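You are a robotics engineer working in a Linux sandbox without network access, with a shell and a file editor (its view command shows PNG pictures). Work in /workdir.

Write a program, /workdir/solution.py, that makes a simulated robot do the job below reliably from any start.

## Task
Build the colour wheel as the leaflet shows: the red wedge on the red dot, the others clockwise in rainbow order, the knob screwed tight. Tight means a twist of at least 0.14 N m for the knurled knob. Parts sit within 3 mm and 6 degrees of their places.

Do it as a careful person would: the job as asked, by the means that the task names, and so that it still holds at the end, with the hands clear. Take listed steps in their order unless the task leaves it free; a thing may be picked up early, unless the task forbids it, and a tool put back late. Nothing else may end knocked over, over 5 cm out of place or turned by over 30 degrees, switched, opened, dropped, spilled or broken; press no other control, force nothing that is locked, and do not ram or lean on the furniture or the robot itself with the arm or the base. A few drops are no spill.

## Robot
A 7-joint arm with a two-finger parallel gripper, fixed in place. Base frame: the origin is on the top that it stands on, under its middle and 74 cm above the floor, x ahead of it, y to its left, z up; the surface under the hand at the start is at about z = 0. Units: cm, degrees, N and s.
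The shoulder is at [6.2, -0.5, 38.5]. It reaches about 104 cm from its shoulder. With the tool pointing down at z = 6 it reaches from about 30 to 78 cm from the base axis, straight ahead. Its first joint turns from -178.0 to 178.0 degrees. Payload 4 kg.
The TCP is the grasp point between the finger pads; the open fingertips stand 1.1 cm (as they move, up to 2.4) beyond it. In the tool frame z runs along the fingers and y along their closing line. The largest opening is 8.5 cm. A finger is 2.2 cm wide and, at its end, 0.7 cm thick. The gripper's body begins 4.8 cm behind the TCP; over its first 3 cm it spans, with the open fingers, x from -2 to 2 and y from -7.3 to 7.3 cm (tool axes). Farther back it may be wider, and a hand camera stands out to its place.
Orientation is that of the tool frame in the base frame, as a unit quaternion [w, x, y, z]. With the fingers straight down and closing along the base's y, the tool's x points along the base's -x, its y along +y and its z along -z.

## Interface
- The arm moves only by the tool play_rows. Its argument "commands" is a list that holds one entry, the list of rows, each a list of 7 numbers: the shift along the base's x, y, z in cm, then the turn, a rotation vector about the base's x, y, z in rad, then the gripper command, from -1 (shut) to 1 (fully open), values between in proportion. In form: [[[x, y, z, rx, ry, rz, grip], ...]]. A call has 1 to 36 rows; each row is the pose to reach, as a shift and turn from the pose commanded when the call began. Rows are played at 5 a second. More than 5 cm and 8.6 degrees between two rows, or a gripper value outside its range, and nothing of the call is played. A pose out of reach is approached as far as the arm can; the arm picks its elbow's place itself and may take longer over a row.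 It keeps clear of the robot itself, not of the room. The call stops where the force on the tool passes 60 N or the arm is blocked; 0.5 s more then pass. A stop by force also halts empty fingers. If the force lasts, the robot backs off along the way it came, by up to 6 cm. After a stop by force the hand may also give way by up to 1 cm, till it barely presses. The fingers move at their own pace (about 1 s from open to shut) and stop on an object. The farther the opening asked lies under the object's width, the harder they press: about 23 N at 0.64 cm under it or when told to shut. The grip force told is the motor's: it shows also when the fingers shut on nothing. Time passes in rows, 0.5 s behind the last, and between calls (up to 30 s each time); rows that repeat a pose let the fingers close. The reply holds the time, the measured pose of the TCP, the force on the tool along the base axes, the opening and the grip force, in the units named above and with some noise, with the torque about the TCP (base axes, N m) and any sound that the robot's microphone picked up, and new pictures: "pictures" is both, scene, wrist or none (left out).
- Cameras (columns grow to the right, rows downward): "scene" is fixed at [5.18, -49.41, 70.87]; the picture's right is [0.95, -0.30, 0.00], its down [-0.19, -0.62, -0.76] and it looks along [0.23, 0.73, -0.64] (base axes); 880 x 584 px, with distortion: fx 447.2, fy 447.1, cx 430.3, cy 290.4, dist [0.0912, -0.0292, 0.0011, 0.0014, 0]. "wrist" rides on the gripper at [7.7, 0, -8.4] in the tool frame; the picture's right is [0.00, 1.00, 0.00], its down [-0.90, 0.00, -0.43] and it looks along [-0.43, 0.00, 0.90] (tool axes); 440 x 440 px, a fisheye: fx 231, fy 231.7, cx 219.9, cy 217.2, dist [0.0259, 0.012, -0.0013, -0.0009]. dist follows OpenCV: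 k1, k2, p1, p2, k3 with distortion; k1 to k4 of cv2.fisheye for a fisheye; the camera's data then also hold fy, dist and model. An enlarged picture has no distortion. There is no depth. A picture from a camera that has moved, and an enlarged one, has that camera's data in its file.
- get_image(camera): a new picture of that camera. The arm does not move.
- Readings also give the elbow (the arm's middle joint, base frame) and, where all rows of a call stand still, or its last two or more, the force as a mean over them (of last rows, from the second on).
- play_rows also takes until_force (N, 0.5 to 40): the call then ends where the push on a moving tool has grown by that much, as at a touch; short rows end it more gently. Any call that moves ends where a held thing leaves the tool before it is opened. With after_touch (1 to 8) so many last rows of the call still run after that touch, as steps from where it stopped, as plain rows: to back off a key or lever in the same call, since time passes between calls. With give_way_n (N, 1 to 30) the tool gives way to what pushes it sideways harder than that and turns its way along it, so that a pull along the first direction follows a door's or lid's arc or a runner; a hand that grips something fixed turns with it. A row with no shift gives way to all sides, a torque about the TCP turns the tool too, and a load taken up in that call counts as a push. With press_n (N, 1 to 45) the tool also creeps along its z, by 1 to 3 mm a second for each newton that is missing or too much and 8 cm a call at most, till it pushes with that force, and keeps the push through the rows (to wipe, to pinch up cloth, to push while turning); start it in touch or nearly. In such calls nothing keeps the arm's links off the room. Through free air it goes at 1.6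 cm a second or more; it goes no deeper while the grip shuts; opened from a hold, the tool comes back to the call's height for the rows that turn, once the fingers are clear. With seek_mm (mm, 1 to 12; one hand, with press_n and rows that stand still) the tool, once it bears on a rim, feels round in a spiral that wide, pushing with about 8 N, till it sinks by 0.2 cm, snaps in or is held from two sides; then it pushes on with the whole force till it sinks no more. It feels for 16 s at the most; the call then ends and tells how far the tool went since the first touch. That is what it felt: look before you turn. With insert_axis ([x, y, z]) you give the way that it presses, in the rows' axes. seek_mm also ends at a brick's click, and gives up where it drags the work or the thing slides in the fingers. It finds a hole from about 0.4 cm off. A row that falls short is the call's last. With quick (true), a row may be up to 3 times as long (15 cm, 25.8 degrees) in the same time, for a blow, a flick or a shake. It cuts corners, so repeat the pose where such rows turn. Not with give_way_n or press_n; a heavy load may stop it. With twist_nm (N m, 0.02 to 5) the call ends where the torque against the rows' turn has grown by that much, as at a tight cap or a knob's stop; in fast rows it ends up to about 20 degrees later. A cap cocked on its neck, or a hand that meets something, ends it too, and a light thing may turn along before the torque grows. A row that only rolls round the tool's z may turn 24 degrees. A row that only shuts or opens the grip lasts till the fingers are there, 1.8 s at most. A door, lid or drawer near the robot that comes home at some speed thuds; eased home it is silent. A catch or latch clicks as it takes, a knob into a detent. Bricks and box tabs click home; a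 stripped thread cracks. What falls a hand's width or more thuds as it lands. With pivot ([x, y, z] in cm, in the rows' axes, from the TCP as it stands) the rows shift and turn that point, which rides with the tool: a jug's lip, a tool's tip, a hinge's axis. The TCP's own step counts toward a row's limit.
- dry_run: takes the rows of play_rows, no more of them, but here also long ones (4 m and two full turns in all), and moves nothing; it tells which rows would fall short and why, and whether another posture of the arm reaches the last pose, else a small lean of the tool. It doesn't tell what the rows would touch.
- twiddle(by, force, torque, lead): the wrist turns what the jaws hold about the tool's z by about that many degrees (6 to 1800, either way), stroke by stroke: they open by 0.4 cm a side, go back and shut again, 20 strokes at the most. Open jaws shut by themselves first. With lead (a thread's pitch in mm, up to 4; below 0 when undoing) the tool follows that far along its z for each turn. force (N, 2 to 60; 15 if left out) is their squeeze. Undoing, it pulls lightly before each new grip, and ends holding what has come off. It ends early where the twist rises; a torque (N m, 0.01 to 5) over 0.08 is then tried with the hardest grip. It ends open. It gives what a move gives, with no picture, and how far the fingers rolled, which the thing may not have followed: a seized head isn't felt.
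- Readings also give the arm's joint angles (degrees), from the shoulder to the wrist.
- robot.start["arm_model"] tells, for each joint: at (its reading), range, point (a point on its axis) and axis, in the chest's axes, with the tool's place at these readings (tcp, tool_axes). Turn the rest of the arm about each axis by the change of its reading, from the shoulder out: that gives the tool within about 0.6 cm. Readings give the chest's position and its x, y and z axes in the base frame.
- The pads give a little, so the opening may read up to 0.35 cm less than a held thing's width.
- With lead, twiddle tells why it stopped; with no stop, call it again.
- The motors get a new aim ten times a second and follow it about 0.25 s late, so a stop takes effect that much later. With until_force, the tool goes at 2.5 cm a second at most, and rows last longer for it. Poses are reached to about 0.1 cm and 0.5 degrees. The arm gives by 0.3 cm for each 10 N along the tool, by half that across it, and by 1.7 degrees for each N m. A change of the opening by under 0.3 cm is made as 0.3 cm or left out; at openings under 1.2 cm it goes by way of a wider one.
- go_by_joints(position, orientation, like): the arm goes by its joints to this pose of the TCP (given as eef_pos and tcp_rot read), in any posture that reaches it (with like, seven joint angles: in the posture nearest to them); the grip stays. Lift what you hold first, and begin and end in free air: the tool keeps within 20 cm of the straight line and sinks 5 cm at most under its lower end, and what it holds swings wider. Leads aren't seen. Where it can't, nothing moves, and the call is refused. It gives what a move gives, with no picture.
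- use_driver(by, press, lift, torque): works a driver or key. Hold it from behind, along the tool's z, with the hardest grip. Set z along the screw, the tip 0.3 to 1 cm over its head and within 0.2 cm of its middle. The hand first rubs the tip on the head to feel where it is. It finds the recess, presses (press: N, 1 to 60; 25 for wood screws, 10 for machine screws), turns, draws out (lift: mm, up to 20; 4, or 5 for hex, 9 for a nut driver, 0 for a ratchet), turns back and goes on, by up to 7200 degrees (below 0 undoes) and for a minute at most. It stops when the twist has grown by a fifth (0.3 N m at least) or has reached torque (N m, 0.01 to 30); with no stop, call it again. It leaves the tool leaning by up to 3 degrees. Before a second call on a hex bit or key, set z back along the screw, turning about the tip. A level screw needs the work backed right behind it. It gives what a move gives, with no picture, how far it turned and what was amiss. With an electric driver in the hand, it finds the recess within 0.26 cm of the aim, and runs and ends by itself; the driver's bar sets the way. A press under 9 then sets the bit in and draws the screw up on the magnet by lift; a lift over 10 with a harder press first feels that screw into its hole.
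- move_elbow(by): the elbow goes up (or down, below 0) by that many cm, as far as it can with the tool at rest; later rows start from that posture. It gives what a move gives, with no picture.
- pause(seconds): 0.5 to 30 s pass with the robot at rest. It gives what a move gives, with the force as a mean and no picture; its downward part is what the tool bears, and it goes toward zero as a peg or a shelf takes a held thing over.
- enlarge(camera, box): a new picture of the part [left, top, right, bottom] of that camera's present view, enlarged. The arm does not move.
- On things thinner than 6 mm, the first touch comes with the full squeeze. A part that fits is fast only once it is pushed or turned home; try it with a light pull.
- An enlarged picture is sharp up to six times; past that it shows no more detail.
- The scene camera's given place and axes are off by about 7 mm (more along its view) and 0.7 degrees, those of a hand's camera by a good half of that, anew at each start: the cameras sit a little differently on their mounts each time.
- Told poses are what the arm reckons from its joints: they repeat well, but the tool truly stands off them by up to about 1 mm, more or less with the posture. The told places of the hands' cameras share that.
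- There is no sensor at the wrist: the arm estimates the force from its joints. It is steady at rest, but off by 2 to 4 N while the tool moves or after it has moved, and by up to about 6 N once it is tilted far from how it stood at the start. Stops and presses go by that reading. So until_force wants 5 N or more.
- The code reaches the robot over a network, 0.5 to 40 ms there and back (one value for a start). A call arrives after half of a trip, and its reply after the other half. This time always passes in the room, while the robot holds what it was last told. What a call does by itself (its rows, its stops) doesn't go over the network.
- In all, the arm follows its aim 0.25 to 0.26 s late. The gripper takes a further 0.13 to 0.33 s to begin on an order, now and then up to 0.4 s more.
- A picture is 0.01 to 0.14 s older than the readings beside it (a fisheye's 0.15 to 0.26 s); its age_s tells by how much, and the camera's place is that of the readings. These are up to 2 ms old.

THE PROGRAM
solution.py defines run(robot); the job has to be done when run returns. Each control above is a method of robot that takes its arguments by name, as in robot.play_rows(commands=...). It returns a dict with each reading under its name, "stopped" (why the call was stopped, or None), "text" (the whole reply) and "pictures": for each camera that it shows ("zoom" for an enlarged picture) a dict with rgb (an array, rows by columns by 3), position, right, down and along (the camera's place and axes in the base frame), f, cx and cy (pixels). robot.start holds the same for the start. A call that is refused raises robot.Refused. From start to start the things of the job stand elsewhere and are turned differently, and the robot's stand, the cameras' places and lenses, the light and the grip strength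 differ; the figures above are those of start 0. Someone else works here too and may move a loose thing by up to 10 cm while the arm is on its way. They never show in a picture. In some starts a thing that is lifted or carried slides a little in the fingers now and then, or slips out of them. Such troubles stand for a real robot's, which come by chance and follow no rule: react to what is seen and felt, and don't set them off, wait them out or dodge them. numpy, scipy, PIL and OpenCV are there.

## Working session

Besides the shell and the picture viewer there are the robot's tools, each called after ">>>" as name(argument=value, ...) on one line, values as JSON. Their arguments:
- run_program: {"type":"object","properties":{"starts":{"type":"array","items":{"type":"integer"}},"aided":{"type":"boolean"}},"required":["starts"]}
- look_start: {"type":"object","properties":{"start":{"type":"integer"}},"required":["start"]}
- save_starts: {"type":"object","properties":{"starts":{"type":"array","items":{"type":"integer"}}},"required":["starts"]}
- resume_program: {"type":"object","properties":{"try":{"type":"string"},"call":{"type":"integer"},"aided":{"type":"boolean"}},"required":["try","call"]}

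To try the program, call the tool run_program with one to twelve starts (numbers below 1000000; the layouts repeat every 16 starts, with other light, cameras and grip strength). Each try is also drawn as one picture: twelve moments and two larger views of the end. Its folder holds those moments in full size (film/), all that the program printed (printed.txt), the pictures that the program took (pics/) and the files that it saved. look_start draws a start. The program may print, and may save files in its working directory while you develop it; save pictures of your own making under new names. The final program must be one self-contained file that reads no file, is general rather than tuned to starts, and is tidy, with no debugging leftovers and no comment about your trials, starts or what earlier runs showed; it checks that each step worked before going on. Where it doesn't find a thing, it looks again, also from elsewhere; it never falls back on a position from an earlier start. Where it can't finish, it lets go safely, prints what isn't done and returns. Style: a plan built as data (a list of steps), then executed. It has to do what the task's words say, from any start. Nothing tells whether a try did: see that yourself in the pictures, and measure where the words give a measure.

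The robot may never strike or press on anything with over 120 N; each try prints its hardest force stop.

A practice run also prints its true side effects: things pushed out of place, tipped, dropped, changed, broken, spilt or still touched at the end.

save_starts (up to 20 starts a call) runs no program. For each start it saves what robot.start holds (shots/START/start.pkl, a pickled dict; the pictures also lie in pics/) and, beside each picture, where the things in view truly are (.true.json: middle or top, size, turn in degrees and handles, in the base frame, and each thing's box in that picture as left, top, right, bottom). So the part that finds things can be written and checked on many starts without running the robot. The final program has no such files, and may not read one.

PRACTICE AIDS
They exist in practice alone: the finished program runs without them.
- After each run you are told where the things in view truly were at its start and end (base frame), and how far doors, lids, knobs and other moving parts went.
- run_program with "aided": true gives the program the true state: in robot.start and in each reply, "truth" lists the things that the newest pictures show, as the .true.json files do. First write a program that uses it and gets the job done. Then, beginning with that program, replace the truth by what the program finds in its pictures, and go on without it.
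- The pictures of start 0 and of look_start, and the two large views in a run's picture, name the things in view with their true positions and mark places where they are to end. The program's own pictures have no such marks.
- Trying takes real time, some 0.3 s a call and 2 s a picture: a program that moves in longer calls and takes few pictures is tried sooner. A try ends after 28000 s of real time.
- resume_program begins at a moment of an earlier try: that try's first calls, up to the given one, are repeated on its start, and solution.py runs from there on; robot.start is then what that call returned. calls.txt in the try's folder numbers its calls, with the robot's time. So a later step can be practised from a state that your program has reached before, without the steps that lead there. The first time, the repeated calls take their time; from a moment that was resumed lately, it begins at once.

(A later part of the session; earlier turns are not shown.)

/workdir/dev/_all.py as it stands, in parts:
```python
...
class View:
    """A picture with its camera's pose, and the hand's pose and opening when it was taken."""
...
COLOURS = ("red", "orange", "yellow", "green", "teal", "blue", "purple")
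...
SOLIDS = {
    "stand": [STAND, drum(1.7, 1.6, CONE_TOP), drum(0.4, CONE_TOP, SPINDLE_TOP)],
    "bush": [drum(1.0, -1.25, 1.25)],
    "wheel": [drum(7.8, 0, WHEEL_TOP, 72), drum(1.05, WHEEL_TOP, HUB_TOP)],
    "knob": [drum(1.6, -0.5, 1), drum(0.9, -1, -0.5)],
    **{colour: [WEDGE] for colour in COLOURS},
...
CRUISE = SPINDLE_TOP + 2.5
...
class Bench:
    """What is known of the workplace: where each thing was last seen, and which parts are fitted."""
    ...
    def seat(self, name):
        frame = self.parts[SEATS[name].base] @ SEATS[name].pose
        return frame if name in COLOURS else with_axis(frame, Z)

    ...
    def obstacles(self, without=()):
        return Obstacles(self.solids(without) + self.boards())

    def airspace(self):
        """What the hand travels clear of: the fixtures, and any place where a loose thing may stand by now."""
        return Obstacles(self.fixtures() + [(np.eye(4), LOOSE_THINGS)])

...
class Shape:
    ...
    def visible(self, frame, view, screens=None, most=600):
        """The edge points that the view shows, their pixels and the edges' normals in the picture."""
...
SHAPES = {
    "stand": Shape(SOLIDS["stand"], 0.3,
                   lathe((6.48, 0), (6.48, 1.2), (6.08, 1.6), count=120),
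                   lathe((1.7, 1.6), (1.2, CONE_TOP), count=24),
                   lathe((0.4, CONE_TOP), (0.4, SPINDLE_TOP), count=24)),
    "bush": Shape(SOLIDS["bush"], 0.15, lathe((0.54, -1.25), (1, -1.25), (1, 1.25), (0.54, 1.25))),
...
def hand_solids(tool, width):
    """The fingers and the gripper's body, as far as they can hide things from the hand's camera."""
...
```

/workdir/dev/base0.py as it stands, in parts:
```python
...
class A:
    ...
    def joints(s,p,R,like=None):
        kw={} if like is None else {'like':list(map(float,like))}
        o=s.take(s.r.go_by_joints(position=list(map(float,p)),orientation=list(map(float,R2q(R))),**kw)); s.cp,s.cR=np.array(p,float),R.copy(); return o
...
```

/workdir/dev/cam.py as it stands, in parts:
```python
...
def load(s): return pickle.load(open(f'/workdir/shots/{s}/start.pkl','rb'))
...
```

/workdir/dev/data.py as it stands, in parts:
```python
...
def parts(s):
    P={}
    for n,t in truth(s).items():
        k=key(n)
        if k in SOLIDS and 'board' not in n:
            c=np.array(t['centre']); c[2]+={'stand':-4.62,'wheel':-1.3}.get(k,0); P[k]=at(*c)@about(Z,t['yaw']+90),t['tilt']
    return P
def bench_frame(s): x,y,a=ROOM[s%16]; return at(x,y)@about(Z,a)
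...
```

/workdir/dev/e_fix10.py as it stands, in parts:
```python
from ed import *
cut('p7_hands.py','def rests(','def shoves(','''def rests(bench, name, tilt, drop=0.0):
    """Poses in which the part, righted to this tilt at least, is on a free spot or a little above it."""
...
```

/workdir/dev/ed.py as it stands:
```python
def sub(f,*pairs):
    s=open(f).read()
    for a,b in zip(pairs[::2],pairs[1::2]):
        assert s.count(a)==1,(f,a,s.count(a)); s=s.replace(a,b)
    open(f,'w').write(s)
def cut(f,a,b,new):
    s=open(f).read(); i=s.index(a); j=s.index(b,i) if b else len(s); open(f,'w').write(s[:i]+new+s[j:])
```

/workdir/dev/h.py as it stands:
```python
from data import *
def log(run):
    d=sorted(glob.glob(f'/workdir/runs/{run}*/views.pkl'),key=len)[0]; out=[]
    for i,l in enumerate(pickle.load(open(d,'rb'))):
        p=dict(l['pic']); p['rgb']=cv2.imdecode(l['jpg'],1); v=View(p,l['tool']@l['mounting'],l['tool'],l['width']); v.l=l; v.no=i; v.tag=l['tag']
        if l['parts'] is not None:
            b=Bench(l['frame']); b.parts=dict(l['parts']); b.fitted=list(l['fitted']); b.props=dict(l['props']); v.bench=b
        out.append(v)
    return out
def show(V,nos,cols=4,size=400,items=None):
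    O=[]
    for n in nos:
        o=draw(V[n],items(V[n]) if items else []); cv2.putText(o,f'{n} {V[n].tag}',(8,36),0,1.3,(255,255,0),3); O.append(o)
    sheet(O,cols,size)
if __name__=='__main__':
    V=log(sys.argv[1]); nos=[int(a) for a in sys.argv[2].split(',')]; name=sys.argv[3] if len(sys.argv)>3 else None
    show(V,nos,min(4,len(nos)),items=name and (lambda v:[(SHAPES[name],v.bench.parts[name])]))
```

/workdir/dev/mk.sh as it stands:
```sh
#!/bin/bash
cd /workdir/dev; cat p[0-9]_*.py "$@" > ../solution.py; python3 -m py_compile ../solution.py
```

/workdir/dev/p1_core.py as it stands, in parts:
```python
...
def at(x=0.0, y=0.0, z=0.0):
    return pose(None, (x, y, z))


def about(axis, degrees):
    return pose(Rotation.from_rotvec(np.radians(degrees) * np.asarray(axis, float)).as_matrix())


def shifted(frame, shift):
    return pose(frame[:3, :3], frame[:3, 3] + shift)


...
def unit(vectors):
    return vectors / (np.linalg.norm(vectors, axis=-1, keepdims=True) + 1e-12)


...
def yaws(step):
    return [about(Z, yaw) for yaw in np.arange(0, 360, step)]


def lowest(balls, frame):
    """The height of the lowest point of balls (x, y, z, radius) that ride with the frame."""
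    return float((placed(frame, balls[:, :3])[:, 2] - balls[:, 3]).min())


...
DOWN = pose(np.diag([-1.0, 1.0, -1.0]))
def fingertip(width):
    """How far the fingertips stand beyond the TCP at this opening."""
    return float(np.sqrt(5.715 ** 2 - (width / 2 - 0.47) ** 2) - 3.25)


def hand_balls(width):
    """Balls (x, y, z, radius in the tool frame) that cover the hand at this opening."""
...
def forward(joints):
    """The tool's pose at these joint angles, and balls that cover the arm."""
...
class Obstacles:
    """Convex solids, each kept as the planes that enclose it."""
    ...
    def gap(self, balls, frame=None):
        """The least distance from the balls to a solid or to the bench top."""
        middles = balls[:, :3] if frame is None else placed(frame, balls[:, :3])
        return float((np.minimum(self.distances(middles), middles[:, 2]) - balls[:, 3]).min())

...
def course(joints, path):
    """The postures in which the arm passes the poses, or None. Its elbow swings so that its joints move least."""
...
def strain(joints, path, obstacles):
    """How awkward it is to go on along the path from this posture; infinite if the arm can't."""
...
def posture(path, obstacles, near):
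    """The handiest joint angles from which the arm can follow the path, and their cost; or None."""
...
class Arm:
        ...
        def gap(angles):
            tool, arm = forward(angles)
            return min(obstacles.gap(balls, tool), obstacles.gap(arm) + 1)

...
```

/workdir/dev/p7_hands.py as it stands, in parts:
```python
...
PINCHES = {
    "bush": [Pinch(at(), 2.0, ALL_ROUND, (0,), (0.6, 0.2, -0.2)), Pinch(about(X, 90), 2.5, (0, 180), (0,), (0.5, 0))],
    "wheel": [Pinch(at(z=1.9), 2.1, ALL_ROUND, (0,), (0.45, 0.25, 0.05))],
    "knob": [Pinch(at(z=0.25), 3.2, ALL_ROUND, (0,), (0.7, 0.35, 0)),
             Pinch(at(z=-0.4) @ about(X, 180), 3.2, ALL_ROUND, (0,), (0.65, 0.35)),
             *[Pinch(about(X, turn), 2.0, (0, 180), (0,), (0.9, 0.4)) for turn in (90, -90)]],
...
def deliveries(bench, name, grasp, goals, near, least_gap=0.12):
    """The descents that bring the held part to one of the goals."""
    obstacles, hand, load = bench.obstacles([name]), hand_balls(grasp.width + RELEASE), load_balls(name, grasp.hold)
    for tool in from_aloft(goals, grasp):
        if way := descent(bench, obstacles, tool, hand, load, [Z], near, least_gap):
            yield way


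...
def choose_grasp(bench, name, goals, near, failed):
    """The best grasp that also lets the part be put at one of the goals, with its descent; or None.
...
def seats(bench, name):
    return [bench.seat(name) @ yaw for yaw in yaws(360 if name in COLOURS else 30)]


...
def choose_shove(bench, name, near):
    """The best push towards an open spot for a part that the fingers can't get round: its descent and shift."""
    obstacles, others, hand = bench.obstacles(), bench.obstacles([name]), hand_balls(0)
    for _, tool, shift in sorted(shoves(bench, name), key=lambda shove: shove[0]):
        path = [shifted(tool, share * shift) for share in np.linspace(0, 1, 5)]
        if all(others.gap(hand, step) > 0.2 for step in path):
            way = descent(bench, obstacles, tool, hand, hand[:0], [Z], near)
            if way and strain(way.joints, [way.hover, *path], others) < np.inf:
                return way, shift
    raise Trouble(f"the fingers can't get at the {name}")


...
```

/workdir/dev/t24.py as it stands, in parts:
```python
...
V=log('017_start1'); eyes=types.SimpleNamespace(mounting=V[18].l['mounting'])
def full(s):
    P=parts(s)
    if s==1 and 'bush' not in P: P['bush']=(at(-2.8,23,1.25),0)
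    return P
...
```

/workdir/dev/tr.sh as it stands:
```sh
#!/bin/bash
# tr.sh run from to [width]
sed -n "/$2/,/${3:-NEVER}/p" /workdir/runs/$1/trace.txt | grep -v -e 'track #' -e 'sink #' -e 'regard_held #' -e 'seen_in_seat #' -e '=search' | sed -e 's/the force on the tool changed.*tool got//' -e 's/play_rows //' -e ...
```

```bash
cd /workdir/dev; python3 - <<'E'
from ed import *
sub('p7_hands.py','strain(way.joints, [way.hover, *path], others)','strain(way.joints, path, others)')
E
cat > t36.py <<'E'
from t24 import *
q=np.array([30,44,13,103,-16,34,-46.]); t=forward(q)[0]
print(course(q,[t@about(Z,a) for a in (22,44,66,88)])[-1],'measured 42 46 32 104 -36 40 -112')
for s in range(16):
    b=Bench(bench_frame(s)); P=full(s); b.parts={n:f for n,(f,t) in P.items()}; b.parts['stand']=at(*b.parts['stand'][:2,3])
    b.parts['wheel']=at(0,0,1.2-b.parts['wheel'][2,3])@b.parts['wheel']
    b.parts['bush']=b.seat('bush'); b.fitted.append('bush')
    near=np.array(load(s)['joint angles'])
    g,w=choose_grasp(b,'wheel',seats(b,'wheel'),near,[])
    d=min(deliveries(b,'wheel',g,seats(b,'wheel'),w.joints,least_gap=-.05),key=lambda w:w.cost)
    start=d.hover; aside=unit(-start[:3,0]*[1,1,0]); air=b.airspace(); o=[]
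    for step in (6,9,12,15,18):
        path=[shifted(start,sh*step*aside) for sh in (.33,.67,1)]
        old=posture([path[-1]],air,d.joints) is not None
        o.append(f"{step}:{int(old)}/{strain(d.joints,path,air):.1f}")
    for n in ('wheel',*COLOURS,'knob'): b.parts[n]=b.seat(n); b.fitted.append(n)
    pinch=PINCHES['knob'][0]; hold=pinch.frame@DOWN@at(z=0.55-fingertip(pinch.width)); ob=b.obstacles(['knob']); hand=hand_balls(5); c=[]
    for yaw in yaws(30):
        tool=b.parts['knob']@yaw@hold; hover=shifted(tool,(CRUISE+.5-lowest(hand,tool))*Z)
        f=posture([hover]+[tool@about(Z,90*x) for x in np.linspace(0,1.2,5)],ob,d.joints); c.append(f and round(float(f[1]),1))
    print(s,d.joints.round(),*o,c)
E
python3 t36.py
```

```text
[  44.15   48.66   35.7   103.    -41.37   41.34 -112.33] measured 42 46 32 104 -36 40 -112
0 [ 22.  39.   0. 102.  -0.  39.  98.] 6:1/0.0 9:1/0.0 12:1/0.0 15:1/1.1 18:1/inf [2.0, 5.1, 8.6, 8.6, 3.3, 1.7, 1.3, 1.0, 0.7, 0.3, 0.0, 0.3]
1 [ 45.  42.   0.  96.  -8.  46. 126.] 6:1/0.0 9:1/0.0 12:1/0.0 15:1/0.0 18:1/0.0 [1.3, 1.9, 5.7, 10.1, 9.9, 6.0, 3.2, 2.8, 2.5, 2.2, 1.8, 1.5]
2 [-59.  38.   0. 106. -12.  35. -96.] 6:1/0.0 9:1/1.8 12:1/inf 15:1/inf 18:1/inf [9.8, 10.1, 1.5, 1.8, 2.2, 2.5, 2.8, 3.2, 3.5, 3.8, 5.7, 9.7]
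3 [-63.  34.   0. 115. -14.  30.  90.] 6:1/0.0 9:1/0.0 12:1/0.0 15:1/0.0 18:1/0.0 [9.7, 9.7, 1.7, 1.4, 1.0, 0.7, 0.4, 0.2, 0.3, 0.6, 3.6, 7.4]
4 [  20.   36.    0.  110.   -0.   34. -110.] 6:1/0.0 9:1/0.0 12:1/0.0 15:1/0.0 18:1/0.0 [4.3, 7.4, 8.9, 7.7, 2.0, 0.7, 1.0, 1.3, 1.7, 2.0, 2.3, 2.7]
5 [  22.   38.    0.  105.   -0.   37. -142.] 6:1/0.0 9:1/0.0 12:1/0.0 15:1/0.2 18:1/0.5 [4.7, 7.7, 9.2, 9.6, 2.3, 1.0, 1.3, 1.7, 2.0, 2.3, 2.7, 3.0]
6 [ 21.  39.   0. 103.  11.  39.  76.] 6:1/0.0 9:1/0.0 12:1/0.0 15:1/0.8 18:1/2.4 [2.3, 8.2, 8.5, 8.5, 3.0, 1.3, 1.0, 0.7, 0.3, 0.1, 0.3, 0.7]
7 [56. 43.  0. 94. -8. 39. 55.] 6:1/0.8 9:1/1.4 12:1/2.0 15:1/2.6 18:1/inf [0.7, 1.2, 6.7, 8.8, 8.8, 6.1, 1.3, 0.9, 0.6, 0.3, 0.1, 0.4]
8 [-37.  43.   0.  93.  10.  43.  89.] 6:1/0.0 9:1/1.3 12:1/inf 15:1/inf 18:1/inf [8.5, 8.5, 3.6, 1.5, 1.2, 0.9, 0.5, 0.2, 0.1, 0.5, 2.2, 8.5]
9 [-44.  37.   0. 110. -26.  32. -84.] 6:1/0.0 9:1/0.0 12:1/0.0 15:1/0.0 18:1/0.0 [8.9, 8.9, 2.2, 0.3, 0.6, 1.0, 1.3, 1.6, 2.0, 2.3, 3.6, 7.0]
10 [ -38.   36.    0.  110.   -0.   34. -127.] 6:1/0.0 9:1/0.0 12:1/0.0 15:1/0.0 18:1/0.0 [9.0, 8.3, 2.2, 0.8, 1.2, 1.5, 1.8, 2.2, 2.5, 2.8, 4.5, 7.5]
11 [ 71.  40.   0. 101.  -0.  40.  19.] 6:1/0.0 9:1/0.0 12:1/0.0 15:1/0.0 18:1/0.0 [1.0, 1.3, 4.0, None, None, None, 1.0, 0.7, 0.3, 0.0, 0.3, 0.7]
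12 [12. 42.  0. 96. -0. 42. 33.] 6:1/0.0 9:1/0.0 12:1/0.0 15:1/0.0 18:1/0.0 [3.8, 8.6, 8.6, 8.3, 1.9, 0.8, 0.5, 0.2, 0.2, 0.5, 0.8, 1.2]
13 [ 58.  42.   0.  97. -15.  30.  44.] 6:1/0.0 9:1/0.0 12:1/0.0 15:1/0.0 18:1/0.0 [0.8, 1.1, 5.8, 8.9, 8.9, 8.2, 1.2, 0.9, 0.5, 0.2, 0.2, 0.5]
14 [ 53.  40.   0. 102. -18.  28.  52.] 6:1/0.0 9:1/0.1 12:1/0.3 15:1/0.4 18:1/0.6 [0.8, 1.5, 7.4, 8.9, 8.9, 5.5, 1.2, 0.9, 0.6, 0.2, 0.2, 0.4]
15 [12. 41.  0. 97. -0. 42. 63.] 6:1/0.0 9:1/0.5 12:1/1.5 15:1/2.5 18:1/inf [3.4, 8.6, 8.6, 8.5, 2.1, 1.2, 0.8, 0.5, 0.2, 0.2, 0.5, 0.8]
```

```bash
cd /workdir/dev; cat > t37.py <<'E'
from t24 import *
for s in (0,2,7,8,15,4):
    b=Bench(bench_frame(s)); P=full(s); b.parts={n:f for n,(f,t) in P.items()}; b.parts['stand']=at(*b.parts['stand'][:2,3])
    b.parts['wheel']=at(0,0,1.2-b.parts['wheel'][2,3])@b.parts['wheel']
    b.parts['bush']=b.seat('bush'); b.fitted.append('bush')
    near=np.array(load(s)['joint angles'])
    g,w=choose_grasp(b,'wheel',seats(b,'wheel'),near,[])
    d=min(deliveries(b,'wheel',g,seats(b,'wheel'),w.joints,least_gap=-.05),key=lambda w:w.cost)
    start=d.hover; aside=unit(-start[:3,0]*[1,1,0]); air=b.airspace(); o=[]
    for step in (0,6,9,12,15,18):
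        path=[shifted(start,sh*step*aside) for sh in (.33,.67,1)]; tool=path[-1]
        c=course(d.joints,path)
        held=[(tool@inverse(g.hold),p) for p in SOLIDS['wheel']]
        seen=SHAPES['stand'].visible(b.parts['stand'],View(V[1].picture,tool@eyes.mounting),Obstacles(hand_solids(tool,2.1)+held))[0]
        o.append(f"{step}: n{len(seen)} gap{'-' if c is None else round(air.gap(forward(c[-1])[1]),1)}")
    print(s,*o,sep=' | ')
print([v.l['kind'] for v in V[:3]])
E
python3 t37.py
```

```text
0 | 0: n0 gap12.5 | 6: n104 gap8.3 | 9: n196 gap5.7 | 12: n248 gap3.6 | 15: n306 gap1.9 | 18: n246 gap-0.2
2 | 0: n0 gap7.6 | 6: n127 gap3.0 | 9: n214 gap1.2 | 12: n244 gap-1.1 | 15: n218 gap-2.9 | 18: n176 gap-3.9
7 | 0: n0 gap3.6 | 6: n88 gap2.2 | 9: n154 gap1.6 | 12: n234 gap1.0 | 15: n285 gap0.4 | 18: n339 gap-0.2
8 | 0: n0 gap6.8 | 6: n126 gap3.3 | 9: n214 gap1.7 | 12: n247 gap-0.2 | 15: n218 gap-1.6 | 18: n176 gap-2.4
15 | 0: n0 gap6.1 | 6: n105 gap3.6 | 9: n195 gap2.5 | 12: n248 gap1.5 | 15: n309 gap0.5 | 18: n246 gap-0.5
4 | 0: n0 gap12.6 | 6: n104 gap16.1 | 9: n196 gap16.2 | 12: n248 gap16.2 | 15: n309 gap16.3 | 18: n246 gap16.3
['wrist', 'zoom', 'zoom']
```

```bash
cd /workdir/dev; ./mk.sh dbg.py; mkdir -p old/v27; cp p*.py old/v27/; awk 'length>120' p*.py
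```

```text
(no output)
```

>>> run_program(starts=[1008,1009,1010,1011,1012,1013,1014,1015,1016,1019,1020,1023])

```text
start 1008: the program ran to its end; ended at 1099 s after 438 calls; force stops 0; side effects: none; picture: runs/027_start1008/film.png
truly, at the start (base frame, cm): spindle stand middle [49.0, 17.3, 4.6], turned -54.0 degrees; brass bush middle [72.3, 43.6, 1.3], turned 49.0 degrees; pocket wheel middle [73.3, 24.3, 2.5], turned -84.0 degrees; red wedge middle [37.6, -16.4, 2.2], turned -132.0 degrees; orange wedge middle [45.8, -4.1, 2.2], turned -131.0 degrees; yellow wedge middle [45.0, -20.5, 1.7], turned 44.0 degrees; green wedge middle [38.3, 5.9, 1.9], turned 170.0 degrees; teal wedge middle [39.6, -25.9, 1.7], turned 116.0 degrees; blue wedge middle [27.4, -11.4, 2.2], turned -144.0 degrees; purple wedge middle [35.9, -9.3, 2.2], turned -132.0 degrees; knurled knob middle [56.5, 28.8, 2.2], turned 142.0 degrees
truly, at the end (base frame, cm): spindle stand middle [49.0, 17.3, 4.6], turned -54.0 degrees; pocket wheel middle [49.0, 17.3, 6.8], turned -92.0 degrees; red wedge middle [54.2, 17.2, 6.9], turned -92.0 degrees; orange wedge middle [52.1, 13.2, 6.9], turned -143.0 degrees; yellow wedge middle [47.7, 12.4, 6.9], turned 165.0 degrees; green wedge middle [44.4, 15.3, 6.9], turned 115.0 degrees; teal wedge middle [44.4, 19.7, 6.9], turned 63.0 degrees; blue wedge middle [48.0, 22.3, 6.9], turned 11.0 degrees; purple wedge middle [52.3, 21.2, 6.9], turned -40.0 degrees; knurled knob middle [49.0, 17.3, 9.2], turned 116.0 degrees; wedge board middle [35.9, -9.3, 0.6], turned -135.0 degrees; wheel board middle [70.4, 27.0, 0.6], turned -134.0 degrees; colour wheel leaflet middle [72.3, -9.6, 13.3], turned -137.0 degrees
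The colour wheel is built and its knob is tight.

start 1009: the program ran to its end; ended at 1028 s after 439 calls; force stops 0; side effects: none; picture: runs/027_start1009/film.png
truly, at the start (base frame, cm): spindle stand middle [37.2, 35.7, 4.6], turned -134.0 degrees; pocket wheel middle [11.2, 35.9, 2.5], turned 50.0 degrees; red wedge middle [68.7, 36.5, 2.2], turned 8.0 degrees; orange wedge middle [51.9, 29.8, 2.2], turned -34.0 degrees; yellow wedge middle [57.0, 43.2, 2.2], turned -53.0 degrees; green wedge middle [57.9, 20.0, 2.2], turned 178.0 degrees; teal wedge middle [69.8, 43.4, 2.2], turned -4.0 degrees; blue wedge middle [68.7, 27.5, 2.2], turned -9.0 degrees; purple wedge middle [61.2, 31.9, 2.2], turned 3.0 degrees; knurled knob middle [15.2, 23.1, 2.2], turned 0.0 degrees
truly, at the end (base frame, cm): spindle stand middle [37.2, 35.7, 4.6], turned -135.0 degrees; pocket wheel middle [37.2, 35.7, 6.8], turned 28.0 degrees; red wedge middle [34.8, 40.2, 6.9], turned 28.0 degrees; orange wedge middle [39.3, 40.4, 6.9], turned -23.0 degrees; yellow wedge middle [42.2, 37.1, 6.9], turned -74.0 degrees; green wedge middle [41.4, 32.7, 6.9], turned -126.0 degrees; teal wedge middle [37.4, 30.6, 6.9], turned -178.0 degrees; blue wedge middle [33.3, 32.3, 6.9], turned 132.0 degrees; purple wedge middle [32.1, 36.6, 6.9], turned 79.0 degrees; knurled knob middle [37.2, 35.7, 9.2], turned -60.0 degrees; colour wheel leaflet middle [35.2, 58.5, 13.3], turned 0.0 degrees; wheel board middle [11.2, 31.9, 0.6], turned 0.0 degrees; wedge board middle [61.2, 32.0, 0.6], turned 0.0 degrees
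The colour wheel is built and its knob is tight.

start 1010: the program ran to its end; ended at 1328 s after 549 calls; force stops 0; side effects: none; picture: runs/027_start1010/film.png
truly, at the start (base frame, cm): spindle stand middle [32.6, -36.9, 4.6], turned -80.0 degrees; brass bush middle [16.8, -6.3, 1.3], turned 0.0 degrees; pocket wheel middle [38.9, -15.5, 2.5], turned 95.0 degrees; red wedge middle [36.5, -68.7, 2.2], turned -82.0 degrees; orange wedge middle [27.2, -49.2, 2.1], turned -32.0 degrees; yellow wedge middle [46.2, -70.6, 1.8], turned -121.0 degrees; green wedge middle [18.0, -50.4, 1.9], turned 41.0 degrees; teal wedge middle [41.9, -49.0, 2.0], turned 30.0 degrees; blue wedge middle [27.5, -68.7, 2.2], turned -99.0 degrees; purple wedge middle [27.9, -59.2, 2.2], turned -20.0 degrees; knurled knob middle [26.4, -11.9, 2.2], turned 137.0 degrees
truly, at the end (base frame, cm): spindle stand middle [32.5, -36.9, 4.6], turned -80.0 degrees; pocket wheel middle [32.5, -36.9, 6.8], turned 91.0 degrees; red wedge middle [27.4, -37.0, 6.9], turned 91.0 degrees; orange wedge middle [29.3, -33.0, 6.9], turned 40.0 degrees; yellow wedge middle [33.6, -31.9, 6.9], turned -11.0 degrees; green wedge middle [37.2, -34.5, 6.9], turned -63.0 degrees; teal wedge middle [37.3, -39.0, 6.9], turned -114.0 degrees; blue wedge middle [33.8, -41.9, 6.9], turned -166.0 degrees; purple wedge middle [29.3, -41.0, 6.9], turned 143.0 degrees; knurled knob middle [32.5, -36.9, 9.2], turned 82.0 degrees; colour wheel leaflet middle [58.5, -35.2, 13.3], turned -90.0 degrees; wedge board middle [32.0, -61.2, 0.6], turned -90.0 degrees; wheel board middle [31.9, -11.2, 0.6], turned -90.0 degrees
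Could not put the teal wedge in its pocket yet: the teal sits too badly in the fingers to be fitted
The colour wheel is built and its knob is tight.

start 1011: the program ran to its end; ended at 1114 s after 452 calls; force stops 0; side effects: none; picture: runs/027_start1011/film.png
truly, at the start (base frame, cm): spindle stand middle [28.0, -34.2, 4.6], turned 82.0 degrees; brass bush middle [14.9, -3.5, 1.3], turned 3.0 degrees; pocket wheel middle [36.9, -8.7, 2.5], turned 92.0 degrees; red wedge middle [36.4, -68.7, 2.2], turned -82.0 degrees; orange wedge middle [24.4, -61.1, 2.2], turned -165.0 degrees; yellow wedge middle [44.7, -68.7, 2.2], turned 87.0 degrees; green wedge middle [16.6, -51.3, 1.0], turned 79.0 degrees; teal wedge middle [36.4, -53.7, 2.2], turned -80.0 degrees; blue wedge middle [27.4, -68.7, 2.2], turned -99.0 degrees; purple wedge middle [31.9, -61.2, 2.2], turned -87.0 degrees; knurled knob middle [22.9, -19.4, 2.2], turned -4.0 degrees
truly, at the end (base frame, cm): spindle stand middle [28.0, -34.2, 4.6], turned 79.0 degrees; pocket wheel middle [28.1, -34.2, 6.8], turned 55.0 degrees; red wedge middle [23.9, -31.3, 6.9], turned 55.0 degrees; orange wedge middle [27.7, -29.1, 6.9], turned 4.0 degrees; yellow wedge middle [31.9, -30.7, 6.9], turned -47.0 degrees; green wedge middle [33.2, -35.0, 6.9], turned -98.0 degrees; teal wedge middle [30.6, -38.7, 6.9], turned -150.0 degrees; blue wedge middle [26.1, -39.0, 6.9], turned 158.0 degrees; purple wedge middle [23.1, -35.7, 6.9], turned 107.0 degrees; knurled knob middle [28.0, -34.2, 9.2], turned -58.0 degrees; wheel board middle [32.6, -10.3, 0.6], turned -92.0 degrees; wedge board middle [32.0, -61.2, 0.6], turned -90.0 degrees; colour wheel leaflet middle [58.0, -37.7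, 13.3], turned -92.0 degrees
Could not put the yellow wedge in its pocket yet: the fingers closed badly at the yellow
The colour wheel is built and its knob is tight.

start 1012: the program ran to its end; ended at 1464 s after 604 calls; force stops 0; side effects: none; picture: runs/027_start1012/film.png
truly, at the start (base frame, cm): spindle stand middle [45.7, 14.2, 4.6], turned 36.0 degrees; brass bush middle [75.4, 39.5, 1.3], turned 107.0 degrees; pocket wheel middle [74.0, 21.0, 2.5], turned -118.0 degrees; red wedge middle [33.8, -17.8, 2.2], turned -127.0 degrees; orange wedge middle [40.5, 0.4, 2.2], turned 65.0 degrees; yellow wedge middle [44.1, -17.0, 2.2], turned -15.0 degrees; green wedge middle [32.3, 8.1, 1.6], turned 178.0 degrees; teal wedge middle [47.0, -6.1, 2.2], turned 116.0 degrees; blue wedge middle [27.4, -11.4, 2.2], turned -144.0 degrees; purple wedge middle [38.0, -9.4, 2.2], turned 35.0 degrees; knurled knob middle [59.3, 34.3, 1.2], turned -22.0 degrees; colour wheel leaflet middle [73.4, -9.4, 13.3], turned -135.0 degrees; wedge board middle [35.9, -9.3, 0.6], turned -135.0 degrees; wheel board middle [71.2, 26.1, 0.6], turned -135.0 degrees
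truly, at the end (base frame, cm): spindle stand middle [45.7, 14.1, 4.6], turned 33.0 degrees; pocket wheel middle [45.7, 14.1, 6.8], turned 176.0 degrees; red wedge middle [45.4, 9.0, 6.9], turned 175.0 degrees; orange wedge middle [41.5, 11.2, 6.9], turned 124.0 degrees; yellow wedge middle [40.9, 15.6, 6.9], turned 73.0 degrees; green wedge middle [43.9, 18.9, 6.9], turned 22.0 degrees; teal wedge middle [48.3, 18.6, 6.9], turned -29.0 degrees; blue wedge middle [50.8, 14.9, 6.9], turned -82.0 degrees; purple wedge middle [49.5, 10.6, 6.9], turned -133.0 degrees; knurled knob middle [45.7, 14.1, 9.2], turned -90.0 degrees; wedge board middle [35.9, -9.3, 0.6], turned -135.0 degrees; colour wheel leaflet middle [73.4, -9.4, 13.3], turned -135.0 degrees; wheel board middle [71.2, 26.1, 0.6], turned -135.0 degrees
Could not put the yellow wedge in its pocket yet: the fingers met something at the yellow
Could not put the yellow wedge in its pocket yet: the fingers met something at the yellow
Could not put the yellow wedge in its pocket yet: the fingers met something at the yellow
Could not put the yellow wedge in its pocket yet: the fingers met something at the yellow
Could not put the yellow wedge in its pocket yet: the yellow sits too badly in the fingers to be fitted
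Could not put the blue wedge in its pocket yet: the part slipped from the fingers
The colour wheel is built and its knob is tight.

start 1013: the program ran to its end; ended at 1150 s after 466 calls; force stops 0; side effects: none; picture: runs/027_start1013/film.png
truly, at the start (base frame, cm): spindle stand middle [47.4, 17.0, 4.6], turned 104.0 degrees; brass bush middle [64.1, 41.6, 1.0], turned 44.0 degrees; pocket wheel middle [72.7, 21.5, 2.5], turned 48.0 degrees; red wedge middle [34.3, -18.9, 2.2], turned -9.0 degrees; orange wedge middle [43.5, 0.4, 1.9], turned -51.0 degrees; yellow wedge middle [40.1, -25.8, 1.8], turned 147.0 degrees; green wedge middle [29.8, 0.3, 2.2], turned -123.0 degrees; teal wedge middle [50.1, -5.2, 1.8], turned -65.0 degrees; blue wedge middle [27.4, -11.4, 2.2], turned -144.0 degrees; purple wedge middle [35.9, -9.3, 2.2], turned -132.0 degrees; knurled knob middle [62.1, 33.2, 2.2], turned -58.0 degrees; colour wheel leaflet middle [74.7, -7.1, 13.3], turned -133.0 degrees; wheel board middle [72.4, 27.3, 0.6], turned -138.0 degrees; wedge board middle [35.9, -9.3, 0.6], turned -135.0 degrees
truly, at the end (base frame, cm): spindle stand middle [47.4, 17.0, 4.6], turned 104.0 degrees; pocket wheel middle [47.4, 17.0, 6.8], turned 60.0 degrees; red wedge middle [43.0, 19.6, 6.9], turned 60.0 degrees; orange wedge middle [46.6, 22.0, 6.9], turned 9.0 degrees; yellow wedge middle [50.9, 20.8, 6.9], turned -42.0 degrees; green wedge middle [52.6, 16.7, 6.9], turned -94.0 degrees; teal wedge middle [50.4, 12.7, 6.9], turned -146.0 degrees; blue wedge middle [46.0, 12.1, 6.9], turned 163.0 degrees; purple wedge middle [42.6, 15.1, 6.9], turned 112.0 degrees; knurled knob middle [47.4, 17.0, 9.2], turned -85.0 degrees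; wedge board middle [35.9, -9.3, 0.6], turned -135.0 degrees; wheel board middle [72.4, 27.3, 0.6], turned -138.0 degrees; colour wheel leaflet middle [74.7, -7.1, 13.3], turned -133.0 degrees
Could not put the yellow wedge in its pocket yet: the yellow sits too badly in the fingers to be fitted
The colour wheel is built and its knob is tight.

start 1014: the program ran to its end; ended at 1162 s after 470 calls; force stops 0; side effects: none; picture: runs/027_start1014/film.png
truly, at the start (base frame, cm): spindle stand middle [50.0, 12.4, 4.6], turned 56.0 degrees; brass bush middle [66.3, 38.5, 2.5], turned -21.0 degrees; pocket wheel middle [75.0, 28.6, 2.5], turned 57.0 degrees; red wedge middle [33.8, -17.8, 2.2], turned -127.0 degrees; orange wedge middle [39.8, -0.2, 2.2], turned 152.0 degrees; yellow wedge middle [44.8, -16.3, 2.2], turned -101.0 degrees; green wedge middle [31.9, 2.1, 2.2], turned 41.0 degrees; teal wedge middle [47.3, -7.2, 2.2], turned -58.0 degrees; blue wedge middle [27.4, -11.4, 2.2], turned -144.0 degrees; purple wedge middle [36.5, -7.8, 2.2], turned 114.0 degrees; knurled knob middle [57.8, 28.9, 2.2], turned 18.0 degrees; wheel board middle [71.6, 26.6, 0.6], turned -134.0 degrees; colour wheel leaflet middle [73.2, -9.2, 13.3], turned -135.0 degrees
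truly, at the end (base frame, cm): spindle stand middle [50.0, 12.4, 4.6], turned 56.0 degrees; pocket wheel middle [50.0, 12.5, 6.8], turned 1.0 degrees; red wedge middle [49.9, 17.6, 6.9], turned 0.0 degrees; orange wedge middle [54.0, 15.7, 6.9], turned -51.0 degrees; yellow wedge middle [55.0, 11.4, 6.9], turned -103.0 degrees; green wedge middle [52.2, 7.9, 6.9], turned -154.0 degrees; teal wedge middle [47.8, 7.8, 6.9], turned 155.0 degrees; blue wedge middle [45.1, 11.3, 6.9], turned 103.0 degrees; purple wedge middle [45.9, 15.6, 6.9], turned 52.0 degrees; knurled knob middle [50.0, 12.4, 9.2], turned 19.0 degrees; wedge board middle [35.9, -9.3, 0.6], turned -135.0 degrees; wheel board middle [71.6, 26.6, 0.6], turned -134.0 degrees; colour wheel leaflet middle [73.2, -9.2, 13.3], turned -135.0 degrees
Could not put the yellow wedge in its pocket yet: the yellow sits too badly in the fingers to be fitted
Could not put the purple wedge in its pocket yet: the part slipped from the fingers
The colour wheel is built and its knob is tight.

start 1015: the program ran to its end; ended at 1093 s after 450 calls; force stops 0; side effects: none; picture: runs/027_start1015/film.png
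truly, at the start (base frame, cm): spindle stand middle [33.1, 45.5, 4.6], turned -10.0 degrees; brass bush middle [13.8, 69.5, 1.3], turned 139.0 degrees; pocket wheel middle [35.9, 68.8, 2.5], turned -40.0 degrees; red wedge middle [36.5, 11.3, 2.2], turned -82.0 degrees; orange wedge middle [28.1, 29.8, 2.2], turned -32.0 degrees; yellow wedge middle [44.3, 9.0, 2.2], turned -23.0 degrees; green wedge middle [23.2, 18.8, 2.2], turned -95.0 degrees; teal wedge middle [39.3, 27.5, 2.2], turned -136.0 degrees; blue wedge middle [27.5, 11.3, 2.2], turned -99.0 degrees; purple wedge middle [32.0, 18.8, 2.2], turned -87.0 degrees; knurled knob middle [20.0, 62.7, 2.2], turned -146.0 degrees; wedge board middle [32.0, 18.8, 0.6], turned -90.0 degrees
truly, at the end (base frame, cm): spindle stand middle [33.1, 45.5, 4.6], turned -11.0 degrees; pocket wheel middle [33.2, 45.5, 6.8], turned -31.0 degrees; red wedge middle [35.7, 50.0, 6.9], turned -31.0 degrees; orange wedge middle [38.3, 46.1, 6.9], turned -82.0 degrees; yellow wedge middle [37.0, 42.0, 6.9], turned -134.0 degrees; green wedge middle [32.7, 40.3, 6.9], turned 175.0 degrees; teal wedge middle [28.9, 42.6, 6.9], turned 124.0 degrees; blue wedge middle [28.2, 47.0, 6.9], turned 73.0 degrees; purple wedge middle [31.3, 50.3, 6.9], turned 22.0 degrees; knurled knob middle [33.1, 45.5, 9.2], turned -175.0 degrees; wedge board middle [32.0, 18.8, 0.6], turned -90.0 degrees; colour wheel leaflet middle [58.5, 44.8, 13.3], turned -90.0 degrees; wheel board middle [31.9, 68.8, 0.6], turned -90.0 degrees
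Could not put the yellow wedge in its pocket yet: the yellow sits too badly in the fingers to be fitted
The colour wheel is built and its knob is tight.

start 1016: the program ran to its end; ended at 1215 s after 502 calls; force stops 0; side effects: none; picture: runs/027_start1016/film.png
truly, at the start (base frame, cm): spindle stand middle [44.5, -33.8, 4.6], turned 79.0 degrees; brass bush middle [79.1, -18.3, 1.3], turned -96.0 degrees; pocket wheel middle [73.0, -34.8, 2.5], turned -6.0 degrees; red wedge middle [11.3, -36.4, 2.2], turned -172.0 degrees; orange wedge middle [28.8, -21.3, 2.2], turned -37.0 degrees; yellow wedge middle [10.7, -46.4, 1.8], turned 99.0 degrees; green wedge middle [18.7, -20.8, 2.2], turned -3.0 degrees; teal wedge middle [18.7, -44.4, 2.2], turned -77.0 degrees; blue wedge middle [11.3, -27.4, 2.2], turned 171.0 degrees; purple wedge middle [18.8, -31.9, 2.2], turned -177.0 degrees; knurled knob middle [61.8, -20.2, 2.2], turned 175.0 degrees; wheel board middle [68.8, -31.9, 0.6], turned -180.0 degrees; colour wheel leaflet middle [44.8, -58.5, 13.3], turned -180.0 degrees; wedge board middle [18.8, -32.0, 0.6], turned -180.0 degrees
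truly, at the end (base frame, cm): spindle stand middle [44.5, -33.8, 4.6], turned 79.0 degrees; pocket wheel middle [44.5, -33.8, 6.8], turned 30.0 degrees; red wedge middle [42.0, -29.4, 6.9], turned 30.0 degrees; orange wedge middle [46.4, -29.1, 6.9], turned -21.0 degrees; yellow wedge middle [49.5, -32.3, 6.9], turned -74.0 degrees; green wedge middle [48.8, -36.8, 6.9], turned -124.0 degrees; teal wedge middle [44.9, -38.9, 6.9], turned -175.0 degrees; blue wedge middle [40.8, -37.3, 6.9], turned 133.0 degrees; purple wedge middle [39.4, -33.0, 6.9], turned 81.0 degrees; knurled knob middle [44.5, -33.8, 9.2], turned 149.0 degrees; wedge board middle [18.8, -32.0, 0.6], turned -180.0 degrees; colour wheel leaflet middle [44.8, -58.5, 13.3], turned -180.0 degrees; wheel board middle [68.8, -31.9, 0.6], turned -180.0 degrees
Could not put the orange wedge in its pocket yet: the part slipped from the fingers
Could not put the teal wedge in its pocket yet: the part slipped from the fingers
Could not put the purple wedge in its pocket yet: the fingers closed badly at the purple
The colour wheel is built and its knob is tight.

start 1019: the program ran to its end; ended at 1140 s after 484 calls; force stops 0; side effects: none; picture: runs/027_start1019/film.png
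truly, at the start (base frame, cm): spindle stand middle [21.4, 44.3, 4.6], turned 165.0 degrees; brass bush middle [17.6, 80.7, 1.3], turned 144.0 degrees; pocket wheel middle [36.4, 62.9, 2.5], turned 94.0 degrees; red wedge middle [35.7, 10.5, 2.2], turned -48.0 degrees; orange wedge middle [31.6, 30.3, 2.2], turned 121.0 degrees; yellow wedge middle [40.8, 18.8, 2.2], turned -86.0 degrees; green wedge middle [21.4, 19.7, 2.2], turned 88.0 degrees; teal wedge middle [39.5, 27.7, 2.2], turned -81.0 degrees; blue wedge middle [27.5, 11.3, 2.2], turned -99.0 degrees; purple wedge middle [32.0, 21.8, 2.2], turned -140.0 degrees; knurled knob middle [17.8, 64.2, 1.5], turned -57.0 degrees; colour wheel leaflet middle [58.5, 44.8, 13.3], turned -90.0 degrees; wedge board middle [32.0, 18.8, 0.6], turned -90.0 degrees
truly, at the end (base frame, cm): spindle stand middle [21.4, 44.3, 4.6], turned 165.0 degrees; pocket wheel middle [21.4, 44.4, 6.8], turned 88.0 degrees; red wedge middle [16.2, 44.5, 6.9], turned 89.0 degrees; orange wedge middle [18.2, 48.5, 6.9], turned 38.0 degrees; yellow wedge middle [22.7, 49.4, 6.9], turned -14.0 degrees; green wedge middle [26.1, 46.5, 6.9], turned -65.0 degrees; teal wedge middle [25.9, 42.0, 6.9], turned -117.0 degrees; blue wedge middle [22.4, 39.4, 6.9], turned -169.0 degrees; purple wedge middle [18.1, 40.5, 6.9], turned 140.0 degrees; knurled knob middle [21.4, 44.3, 9.2], turned -41.0 degrees; wedge board middle [32.0, 18.8, 0.6], turned -90.0 degrees; wheel board middle [31.9, 68.8, 0.6], turned -90.0 degrees; colour wheel leaflet middle [58.5, 44.8, 13.3], turned -90.0 degrees
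Could not put the yellow wedge in its pocket yet: the part slipped from the fingers
Could not put the yellow wedge in its pocket yet: the part slipped from the fingers
The colour wheel is built and its knob is tight.

start 1020: the program ran to its end; ended at 1042 s after 421 calls; force stops 0; side effects: none; picture: runs/027_start1020/film.png
truly, at the start (base frame, cm): spindle stand middle [54.2, 10.5, 4.6], turned -110.0 degrees; brass bush middle [64.4, 39.8, 1.3], turned 32.0 degrees; pocket wheel middle [72.7, 19.4, 2.5], turned -35.0 degrees; red wedge middle [33.8, -17.8, 2.2], turned -127.0 degrees; orange wedge middle [39.4, 2.1, 2.2], turned 47.0 degrees; yellow wedge middle [42.8, -22.7, 1.8], turned 144.0 degrees; green wedge middle [29.7, -3.1, 2.2], turned -140.0 degrees; teal wedge middle [44.4, -7.2, 2.2], turned -125.0 degrees; blue wedge middle [27.4, -11.4, 2.2], turned -144.0 degrees; purple wedge middle [35.9, -9.3, 2.2], turned -132.0 degrees; knurled knob middle [57.2, 29.2, 2.2], turned 94.0 degrees; wedge board middle [35.9, -9.3, 0.6], turned -135.0 degrees; colour wheel leaflet middle [72.2, -10.1, 13.3], turned -135.0 degrees
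truly, at the end (base frame, cm): spindle stand middle [54.2, 10.4, 4.6], turned -113.0 degrees; pocket wheel middle [54.2, 10.4, 6.8], turned -63.0 degrees; red wedge middle [58.7, 12.7, 6.9], turned -63.0 degrees; orange wedge middle [58.8, 8.3, 6.9], turned -115.0 degrees; yellow wedge middle [55.5, 5.4, 6.9], turned -166.0 degrees; green wedge middle [51.1, 6.4, 6.9], turned 142.0 degrees; teal wedge middle [49.1, 10.3, 6.9], turned 91.0 degrees; blue wedge middle [50.9, 14.4, 6.9], turned 40.0 degrees; purple wedge middle [55.2, 15.5, 6.9], turned -12.0 degrees; knurled knob middle [54.2, 10.4, 9.2], turned 64.0 degrees; colour wheel leaflet middle [72.2, -10.1, 13.3], turned -135.0 degrees; wedge board middle [35.9, -9.3, 0.6], turned -135.0 degrees; wheel board middle [71.2, 26.1, 0.6], turned -135.0 degrees
The colour wheel is built and its knob is tight.

start 1023: the program ran to its end; ended at 1029 s after 419 calls; force stops 0; side effects: none; picture: runs/027_start1023/film.png
truly, at the start (base frame, cm): spindle stand middle [53.6, 10.2, 4.6], turned 44.0 degrees; brass bush middle [74.6, 42.2, 1.3], turned 35.0 degrees; pocket wheel middle [74.0, 23.3, 2.5], turned -85.0 degrees; red wedge middle [33.8, -17.8, 2.2], turned -127.0 degrees; orange wedge middle [38.0, -0.8, 2.2], turned -141.0 degrees; yellow wedge middle [48.3, -9.7, 2.2], turned 87.0 degrees; green wedge middle [29.7, -3.1, 2.2], turned -140.0 degrees; teal wedge middle [38.3, -23.7, 2.2], turned -101.0 degrees; blue wedge middle [27.4, -11.4, 2.2], turned -144.0 degrees; purple wedge middle [35.9, -9.3, 2.2], turned -132.0 degrees; knurled knob middle [61.0, 31.9, 2.2], turned -40.0 degrees; wedge board middle [35.9, -9.3, 0.6], turned -135.0 degrees; rag tub middle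 [24.8, -31.7, 3.5], turned -135.0 degrees; polishing cloth middle [20.8, -32.9, 3.4], its own corners [[27.7, -23.7, 0.5], [25.3, -33.8, 0.5], [21.2, -42.8, -3.2], [15.9, -25.5, 1.0]], 18% lying open; colour wheel leaflet middle [73.0, -9.7, 13.3], turned -135.0 degrees
truly, at the end (base frame, cm): spindle stand middle [53.6, 10.2, 4.6], turned 44.0 degrees; pocket wheel middle [53.6, 10.2, 6.8], turned -28.0 degrees; red wedge middle [56.1, 14.8, 6.9], turned -28.0 degrees; orange wedge middle [58.7, 11.2, 6.9], turned -79.0 degrees; yellow wedge middle [57.5, 6.8, 6.9], turned -132.0 degrees; green wedge middle [53.4, 5.1, 6.9], turned 177.0 degrees; teal wedge middle [49.5, 7.2, 6.9], turned 126.0 degrees; blue wedge middle [48.7, 11.6, 6.9], turned 75.0 degrees; purple wedge middle [51.6, 14.9, 6.9], turned 23.0 degrees; knurled knob middle [53.6, 10.2, 9.2], turned -67.0 degrees; wedge board middle [35.9, -9.3, 0.6], turned -135.0 degrees; wheel board middle [71.2, 26.1, 0.6], turned -135.0 degrees; colour wheel leaflet middle [73.0, -9.7, 13.3], turned -135.0 degrees
The colour wheel is built and its knob is tight.
```

```bash
cd /workdir/dev; ./tr.sh 027_start1012 'STEP put the yellow' 'STEP put the green' 200 | grep -v -e '=identify [^y]' -e overlook -e 'examine' -e 'seen_in_seat' | head -90; grep -c blocked ../runs/027*/trace.txt
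```

```text
   393  STEP put the yellow wedge in its pocket #183
   402   =identify yellow v[46, 47] m0.71 [ 44.02 -17.02   2.4 ] t0.1 y75.8  
   402  =choose_grasp yellow goals1 z7.1 c1.4+3.2 w4.3 o6.1 pitch14 roll0 tilt14 q[-16.  31.  15. 131. -67.  12.  79.] 
   402  pick #187 yellow
   412   =track [ 43.94 -17.     2.3 ] t0.8 y75.7  
   422   #196 {uf7} -> stopped in row 9: the arm was blocked (upper arm on something outside); the commanded pose is now the measured one | p [ 44.24 -17.23   6.14] F [-1.8, 0.2, -1.0] w 6.13 q [-45. 
   426   !! the fingers met something at the yellow
   426  recover #197 
   426  STEP put the yellow wedge in its pocket #197
   436   =track [45.68 14.29  5.71] t1.9 y-89.4  
   448  =identify yellow v[51, 52] m0.56 [ 44.11 -16.88   2.44] t8.2 y76.1  
   462   =identify yellow v[53, 54] m0.73 [ 44.03 -16.91   2.4 ] t0.3 y75.9  
   462  =choose_grasp yellow goals1 z7.1 c1.4+3.6 w4.3 o6.1 pitch14 roll0 tilt14 q[ -16.   31.   15.  131.  -67.   12. -101.] (3s)
   462  pick #215 yellow
   476   =track [ 44.3  -17.1    2.27] t0.8 y75.8  
   485   #225 {uf7} -> stopped in row 6: the arm was blocked (upper arm on something outside); the commanded pose is now the measured one | p [ 44.34 -17.48   6.96] F [-0.7, -1.7, -1.6] w 6.13 q [ -48
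   488   !! the fingers met something at the yellow
   488  recover #226 
   488  STEP put the yellow wedge in its pocket #226
   498   =track [45.84 14.24  5.7 ] t1.7 y-89.4  
   508  =identify yellow v[58, 59] m0.51 [ 44.22 -16.98   2.46] t2.6 y75.8  
   522   =identify yellow v[60, 61] m0.72 [ 43.99 -16.9    2.4 ] t0.3 y75.7  
   522  =choose_grasp yellow goals1 z7.1 c1.4+3.7 w4.3 o6.1 pitch14 roll0 tilt14 q[ -16.   31.   15.  131.  -67.   12. -101.] (4s)
   522  pick #239 yellow
   537   =track [ 44.32 -17.07   2.27] t1.0 y75.7  
   546   #248 {uf7} -> stopped in row 6: the arm was blocked (upper arm on something outside); the commanded pose is now the measured one | p [ 44.4  -17.67   6.93] F [-1.9, -1.7, -0.9] w 6.13 q [ -48
   550   !! the fingers met something at the yellow
   550  recover #249 
   550  STEP put the yellow wedge in its pocket #249
   559   =track [45.8  14.23  5.69] t1.7 y-89.5  
   569  =identify yellow v[65, 66] m0.51 [ 44.11 -16.94   2.35] t1.6 y76.0  
   583   =identify yellow v[67, 68] m0.73 [ 43.98 -16.95   2.38] t0.2 y75.7  
   583  =choose_grasp yellow goals1 z7.1 c1.4+3.9 w4.3 o6.1 pitch14 roll0 tilt14 q[-16.  31.  15. 131. -67.  12.  79.] (5s)
   583  pick #262 yellow
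   598   =track [ 43.94 -17.     2.3 ] t0.8 y75.8  
   608   #271 {uf7} -> stopped in row 10: the arm was blocked (upper arm on something outside); the commanded pose is now the measured one | p [ 44.   -17.68   5.98] F [-2.6, -0.9, -3.5] w 6.13 q [-45
   612   !! the fingers met something at the yellow
   612  recover #272 
   612  STEP put the yellow wedge in its pocket #272
   622   =track [45.72 14.18  5.7 ] t2.2 y-89.4  
   633  =identify yellow v[72, 73] m0.58 [ 44.08 -17.21   2.3 ] t6.6 y76.8  
   647   =identify yellow v[74, 75] m0.67 [ 44.08 -17.02   2.45] t0.2 y75.8  
   647  =choose_grasp yellow goals1 z7.1 c3.3+7.5 w4.3 o6.1 pitch0 roll10 tilt10 q[  16.   44.   45.  112.  -34.   37. -147.] (5s)
   647  pick #286 yellow
   665   =track [ 44.26 -17.02   2.43] t0.1 y75.9  
   681  =pick w4.35 
   685   =refine steady m0.41 d[0.02 0.07 0.03] r[-3.87 -2.08  1.69] 
   685  =regard_held [40.62 15.21 12.98] t9.4 y168.7  (3s)
   685  =track [45.83 14.39  5.76] t1.8 y-89.6  
   685  recover #301 
   685   set_down #301 yellow
   698    #304 {uf6} -> stopped in row 13:  | p [46.45 33.18  3.41] F [-2.3, -1.6, -0.4] w 4.35 q [  44.   55.    3.  101.    4.   16. -118.]  {}
   706  STEP put the yellow wedge in its pocket #307
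   713   =track [45.79 14.21  5.69] t1.7 y-89.5  
   721  =identify yellow v[81, 82] m0.56 [46.66 33.3   0.92] t7.1 y-160.7  
   734   =identify yellow v[83, 84] m0.65 [46.76 33.1   1.2 ] t0.1 y-161.6  
   734  =choose_grasp yellow goals1 z7.1 c0.0+0.9 w4.3 o6.1 pitch0 roll0 tilt0 q[39. 46.  0. 89. -0. 46. 69.] 
   734  pick #320 yellow
   742   =track [46.85 33.01  1.09] t0.4 y-161.5  
   758  =pick w4.32 
   760   =refine steady m0.69 d[ 0.01 -0.01 -0.12] r[0.25 0.36 0.08] 
   760  =regard_held [40.75 15.28 13.06] t2.2 y167.6  (3s)
   760  =track [45.81 14.12  5.75] t2.0 y-89.6  
   777   #343 {uf6} -> stopped in row 5:  | p [40.73 15.07  9.14] F [-3.0, 1.4, 0.2] w 4.32 q [ 22.  41.  -0. 122.  -3.  16.  58.]  {}
   777  =sink True short[ 0.   -0.05 -0.05] 
   782  =track [45.78 14.11  5.68] t2.1 y-89.9  
   782  STEP put the green wedge in its pocket #347
../runs/027_start1008/trace.txt:0
../runs/027_start1009/trace.txt:0
../runs/027_start1010/trace.txt:0
../runs/027_start1011/trace.txt:0
../runs/027_start1012/trace.txt:4
../runs/027_start1013/trace.txt:0
../runs/027_start1014/trace.txt:0
../runs/027_start1015/trace.txt:0
../runs/027_start1016/trace.txt:0
../runs/027_start1019/trace.txt:0
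../runs/027_start1020/trace.txt:0
../runs/027_start1023/trace.txt:0
```

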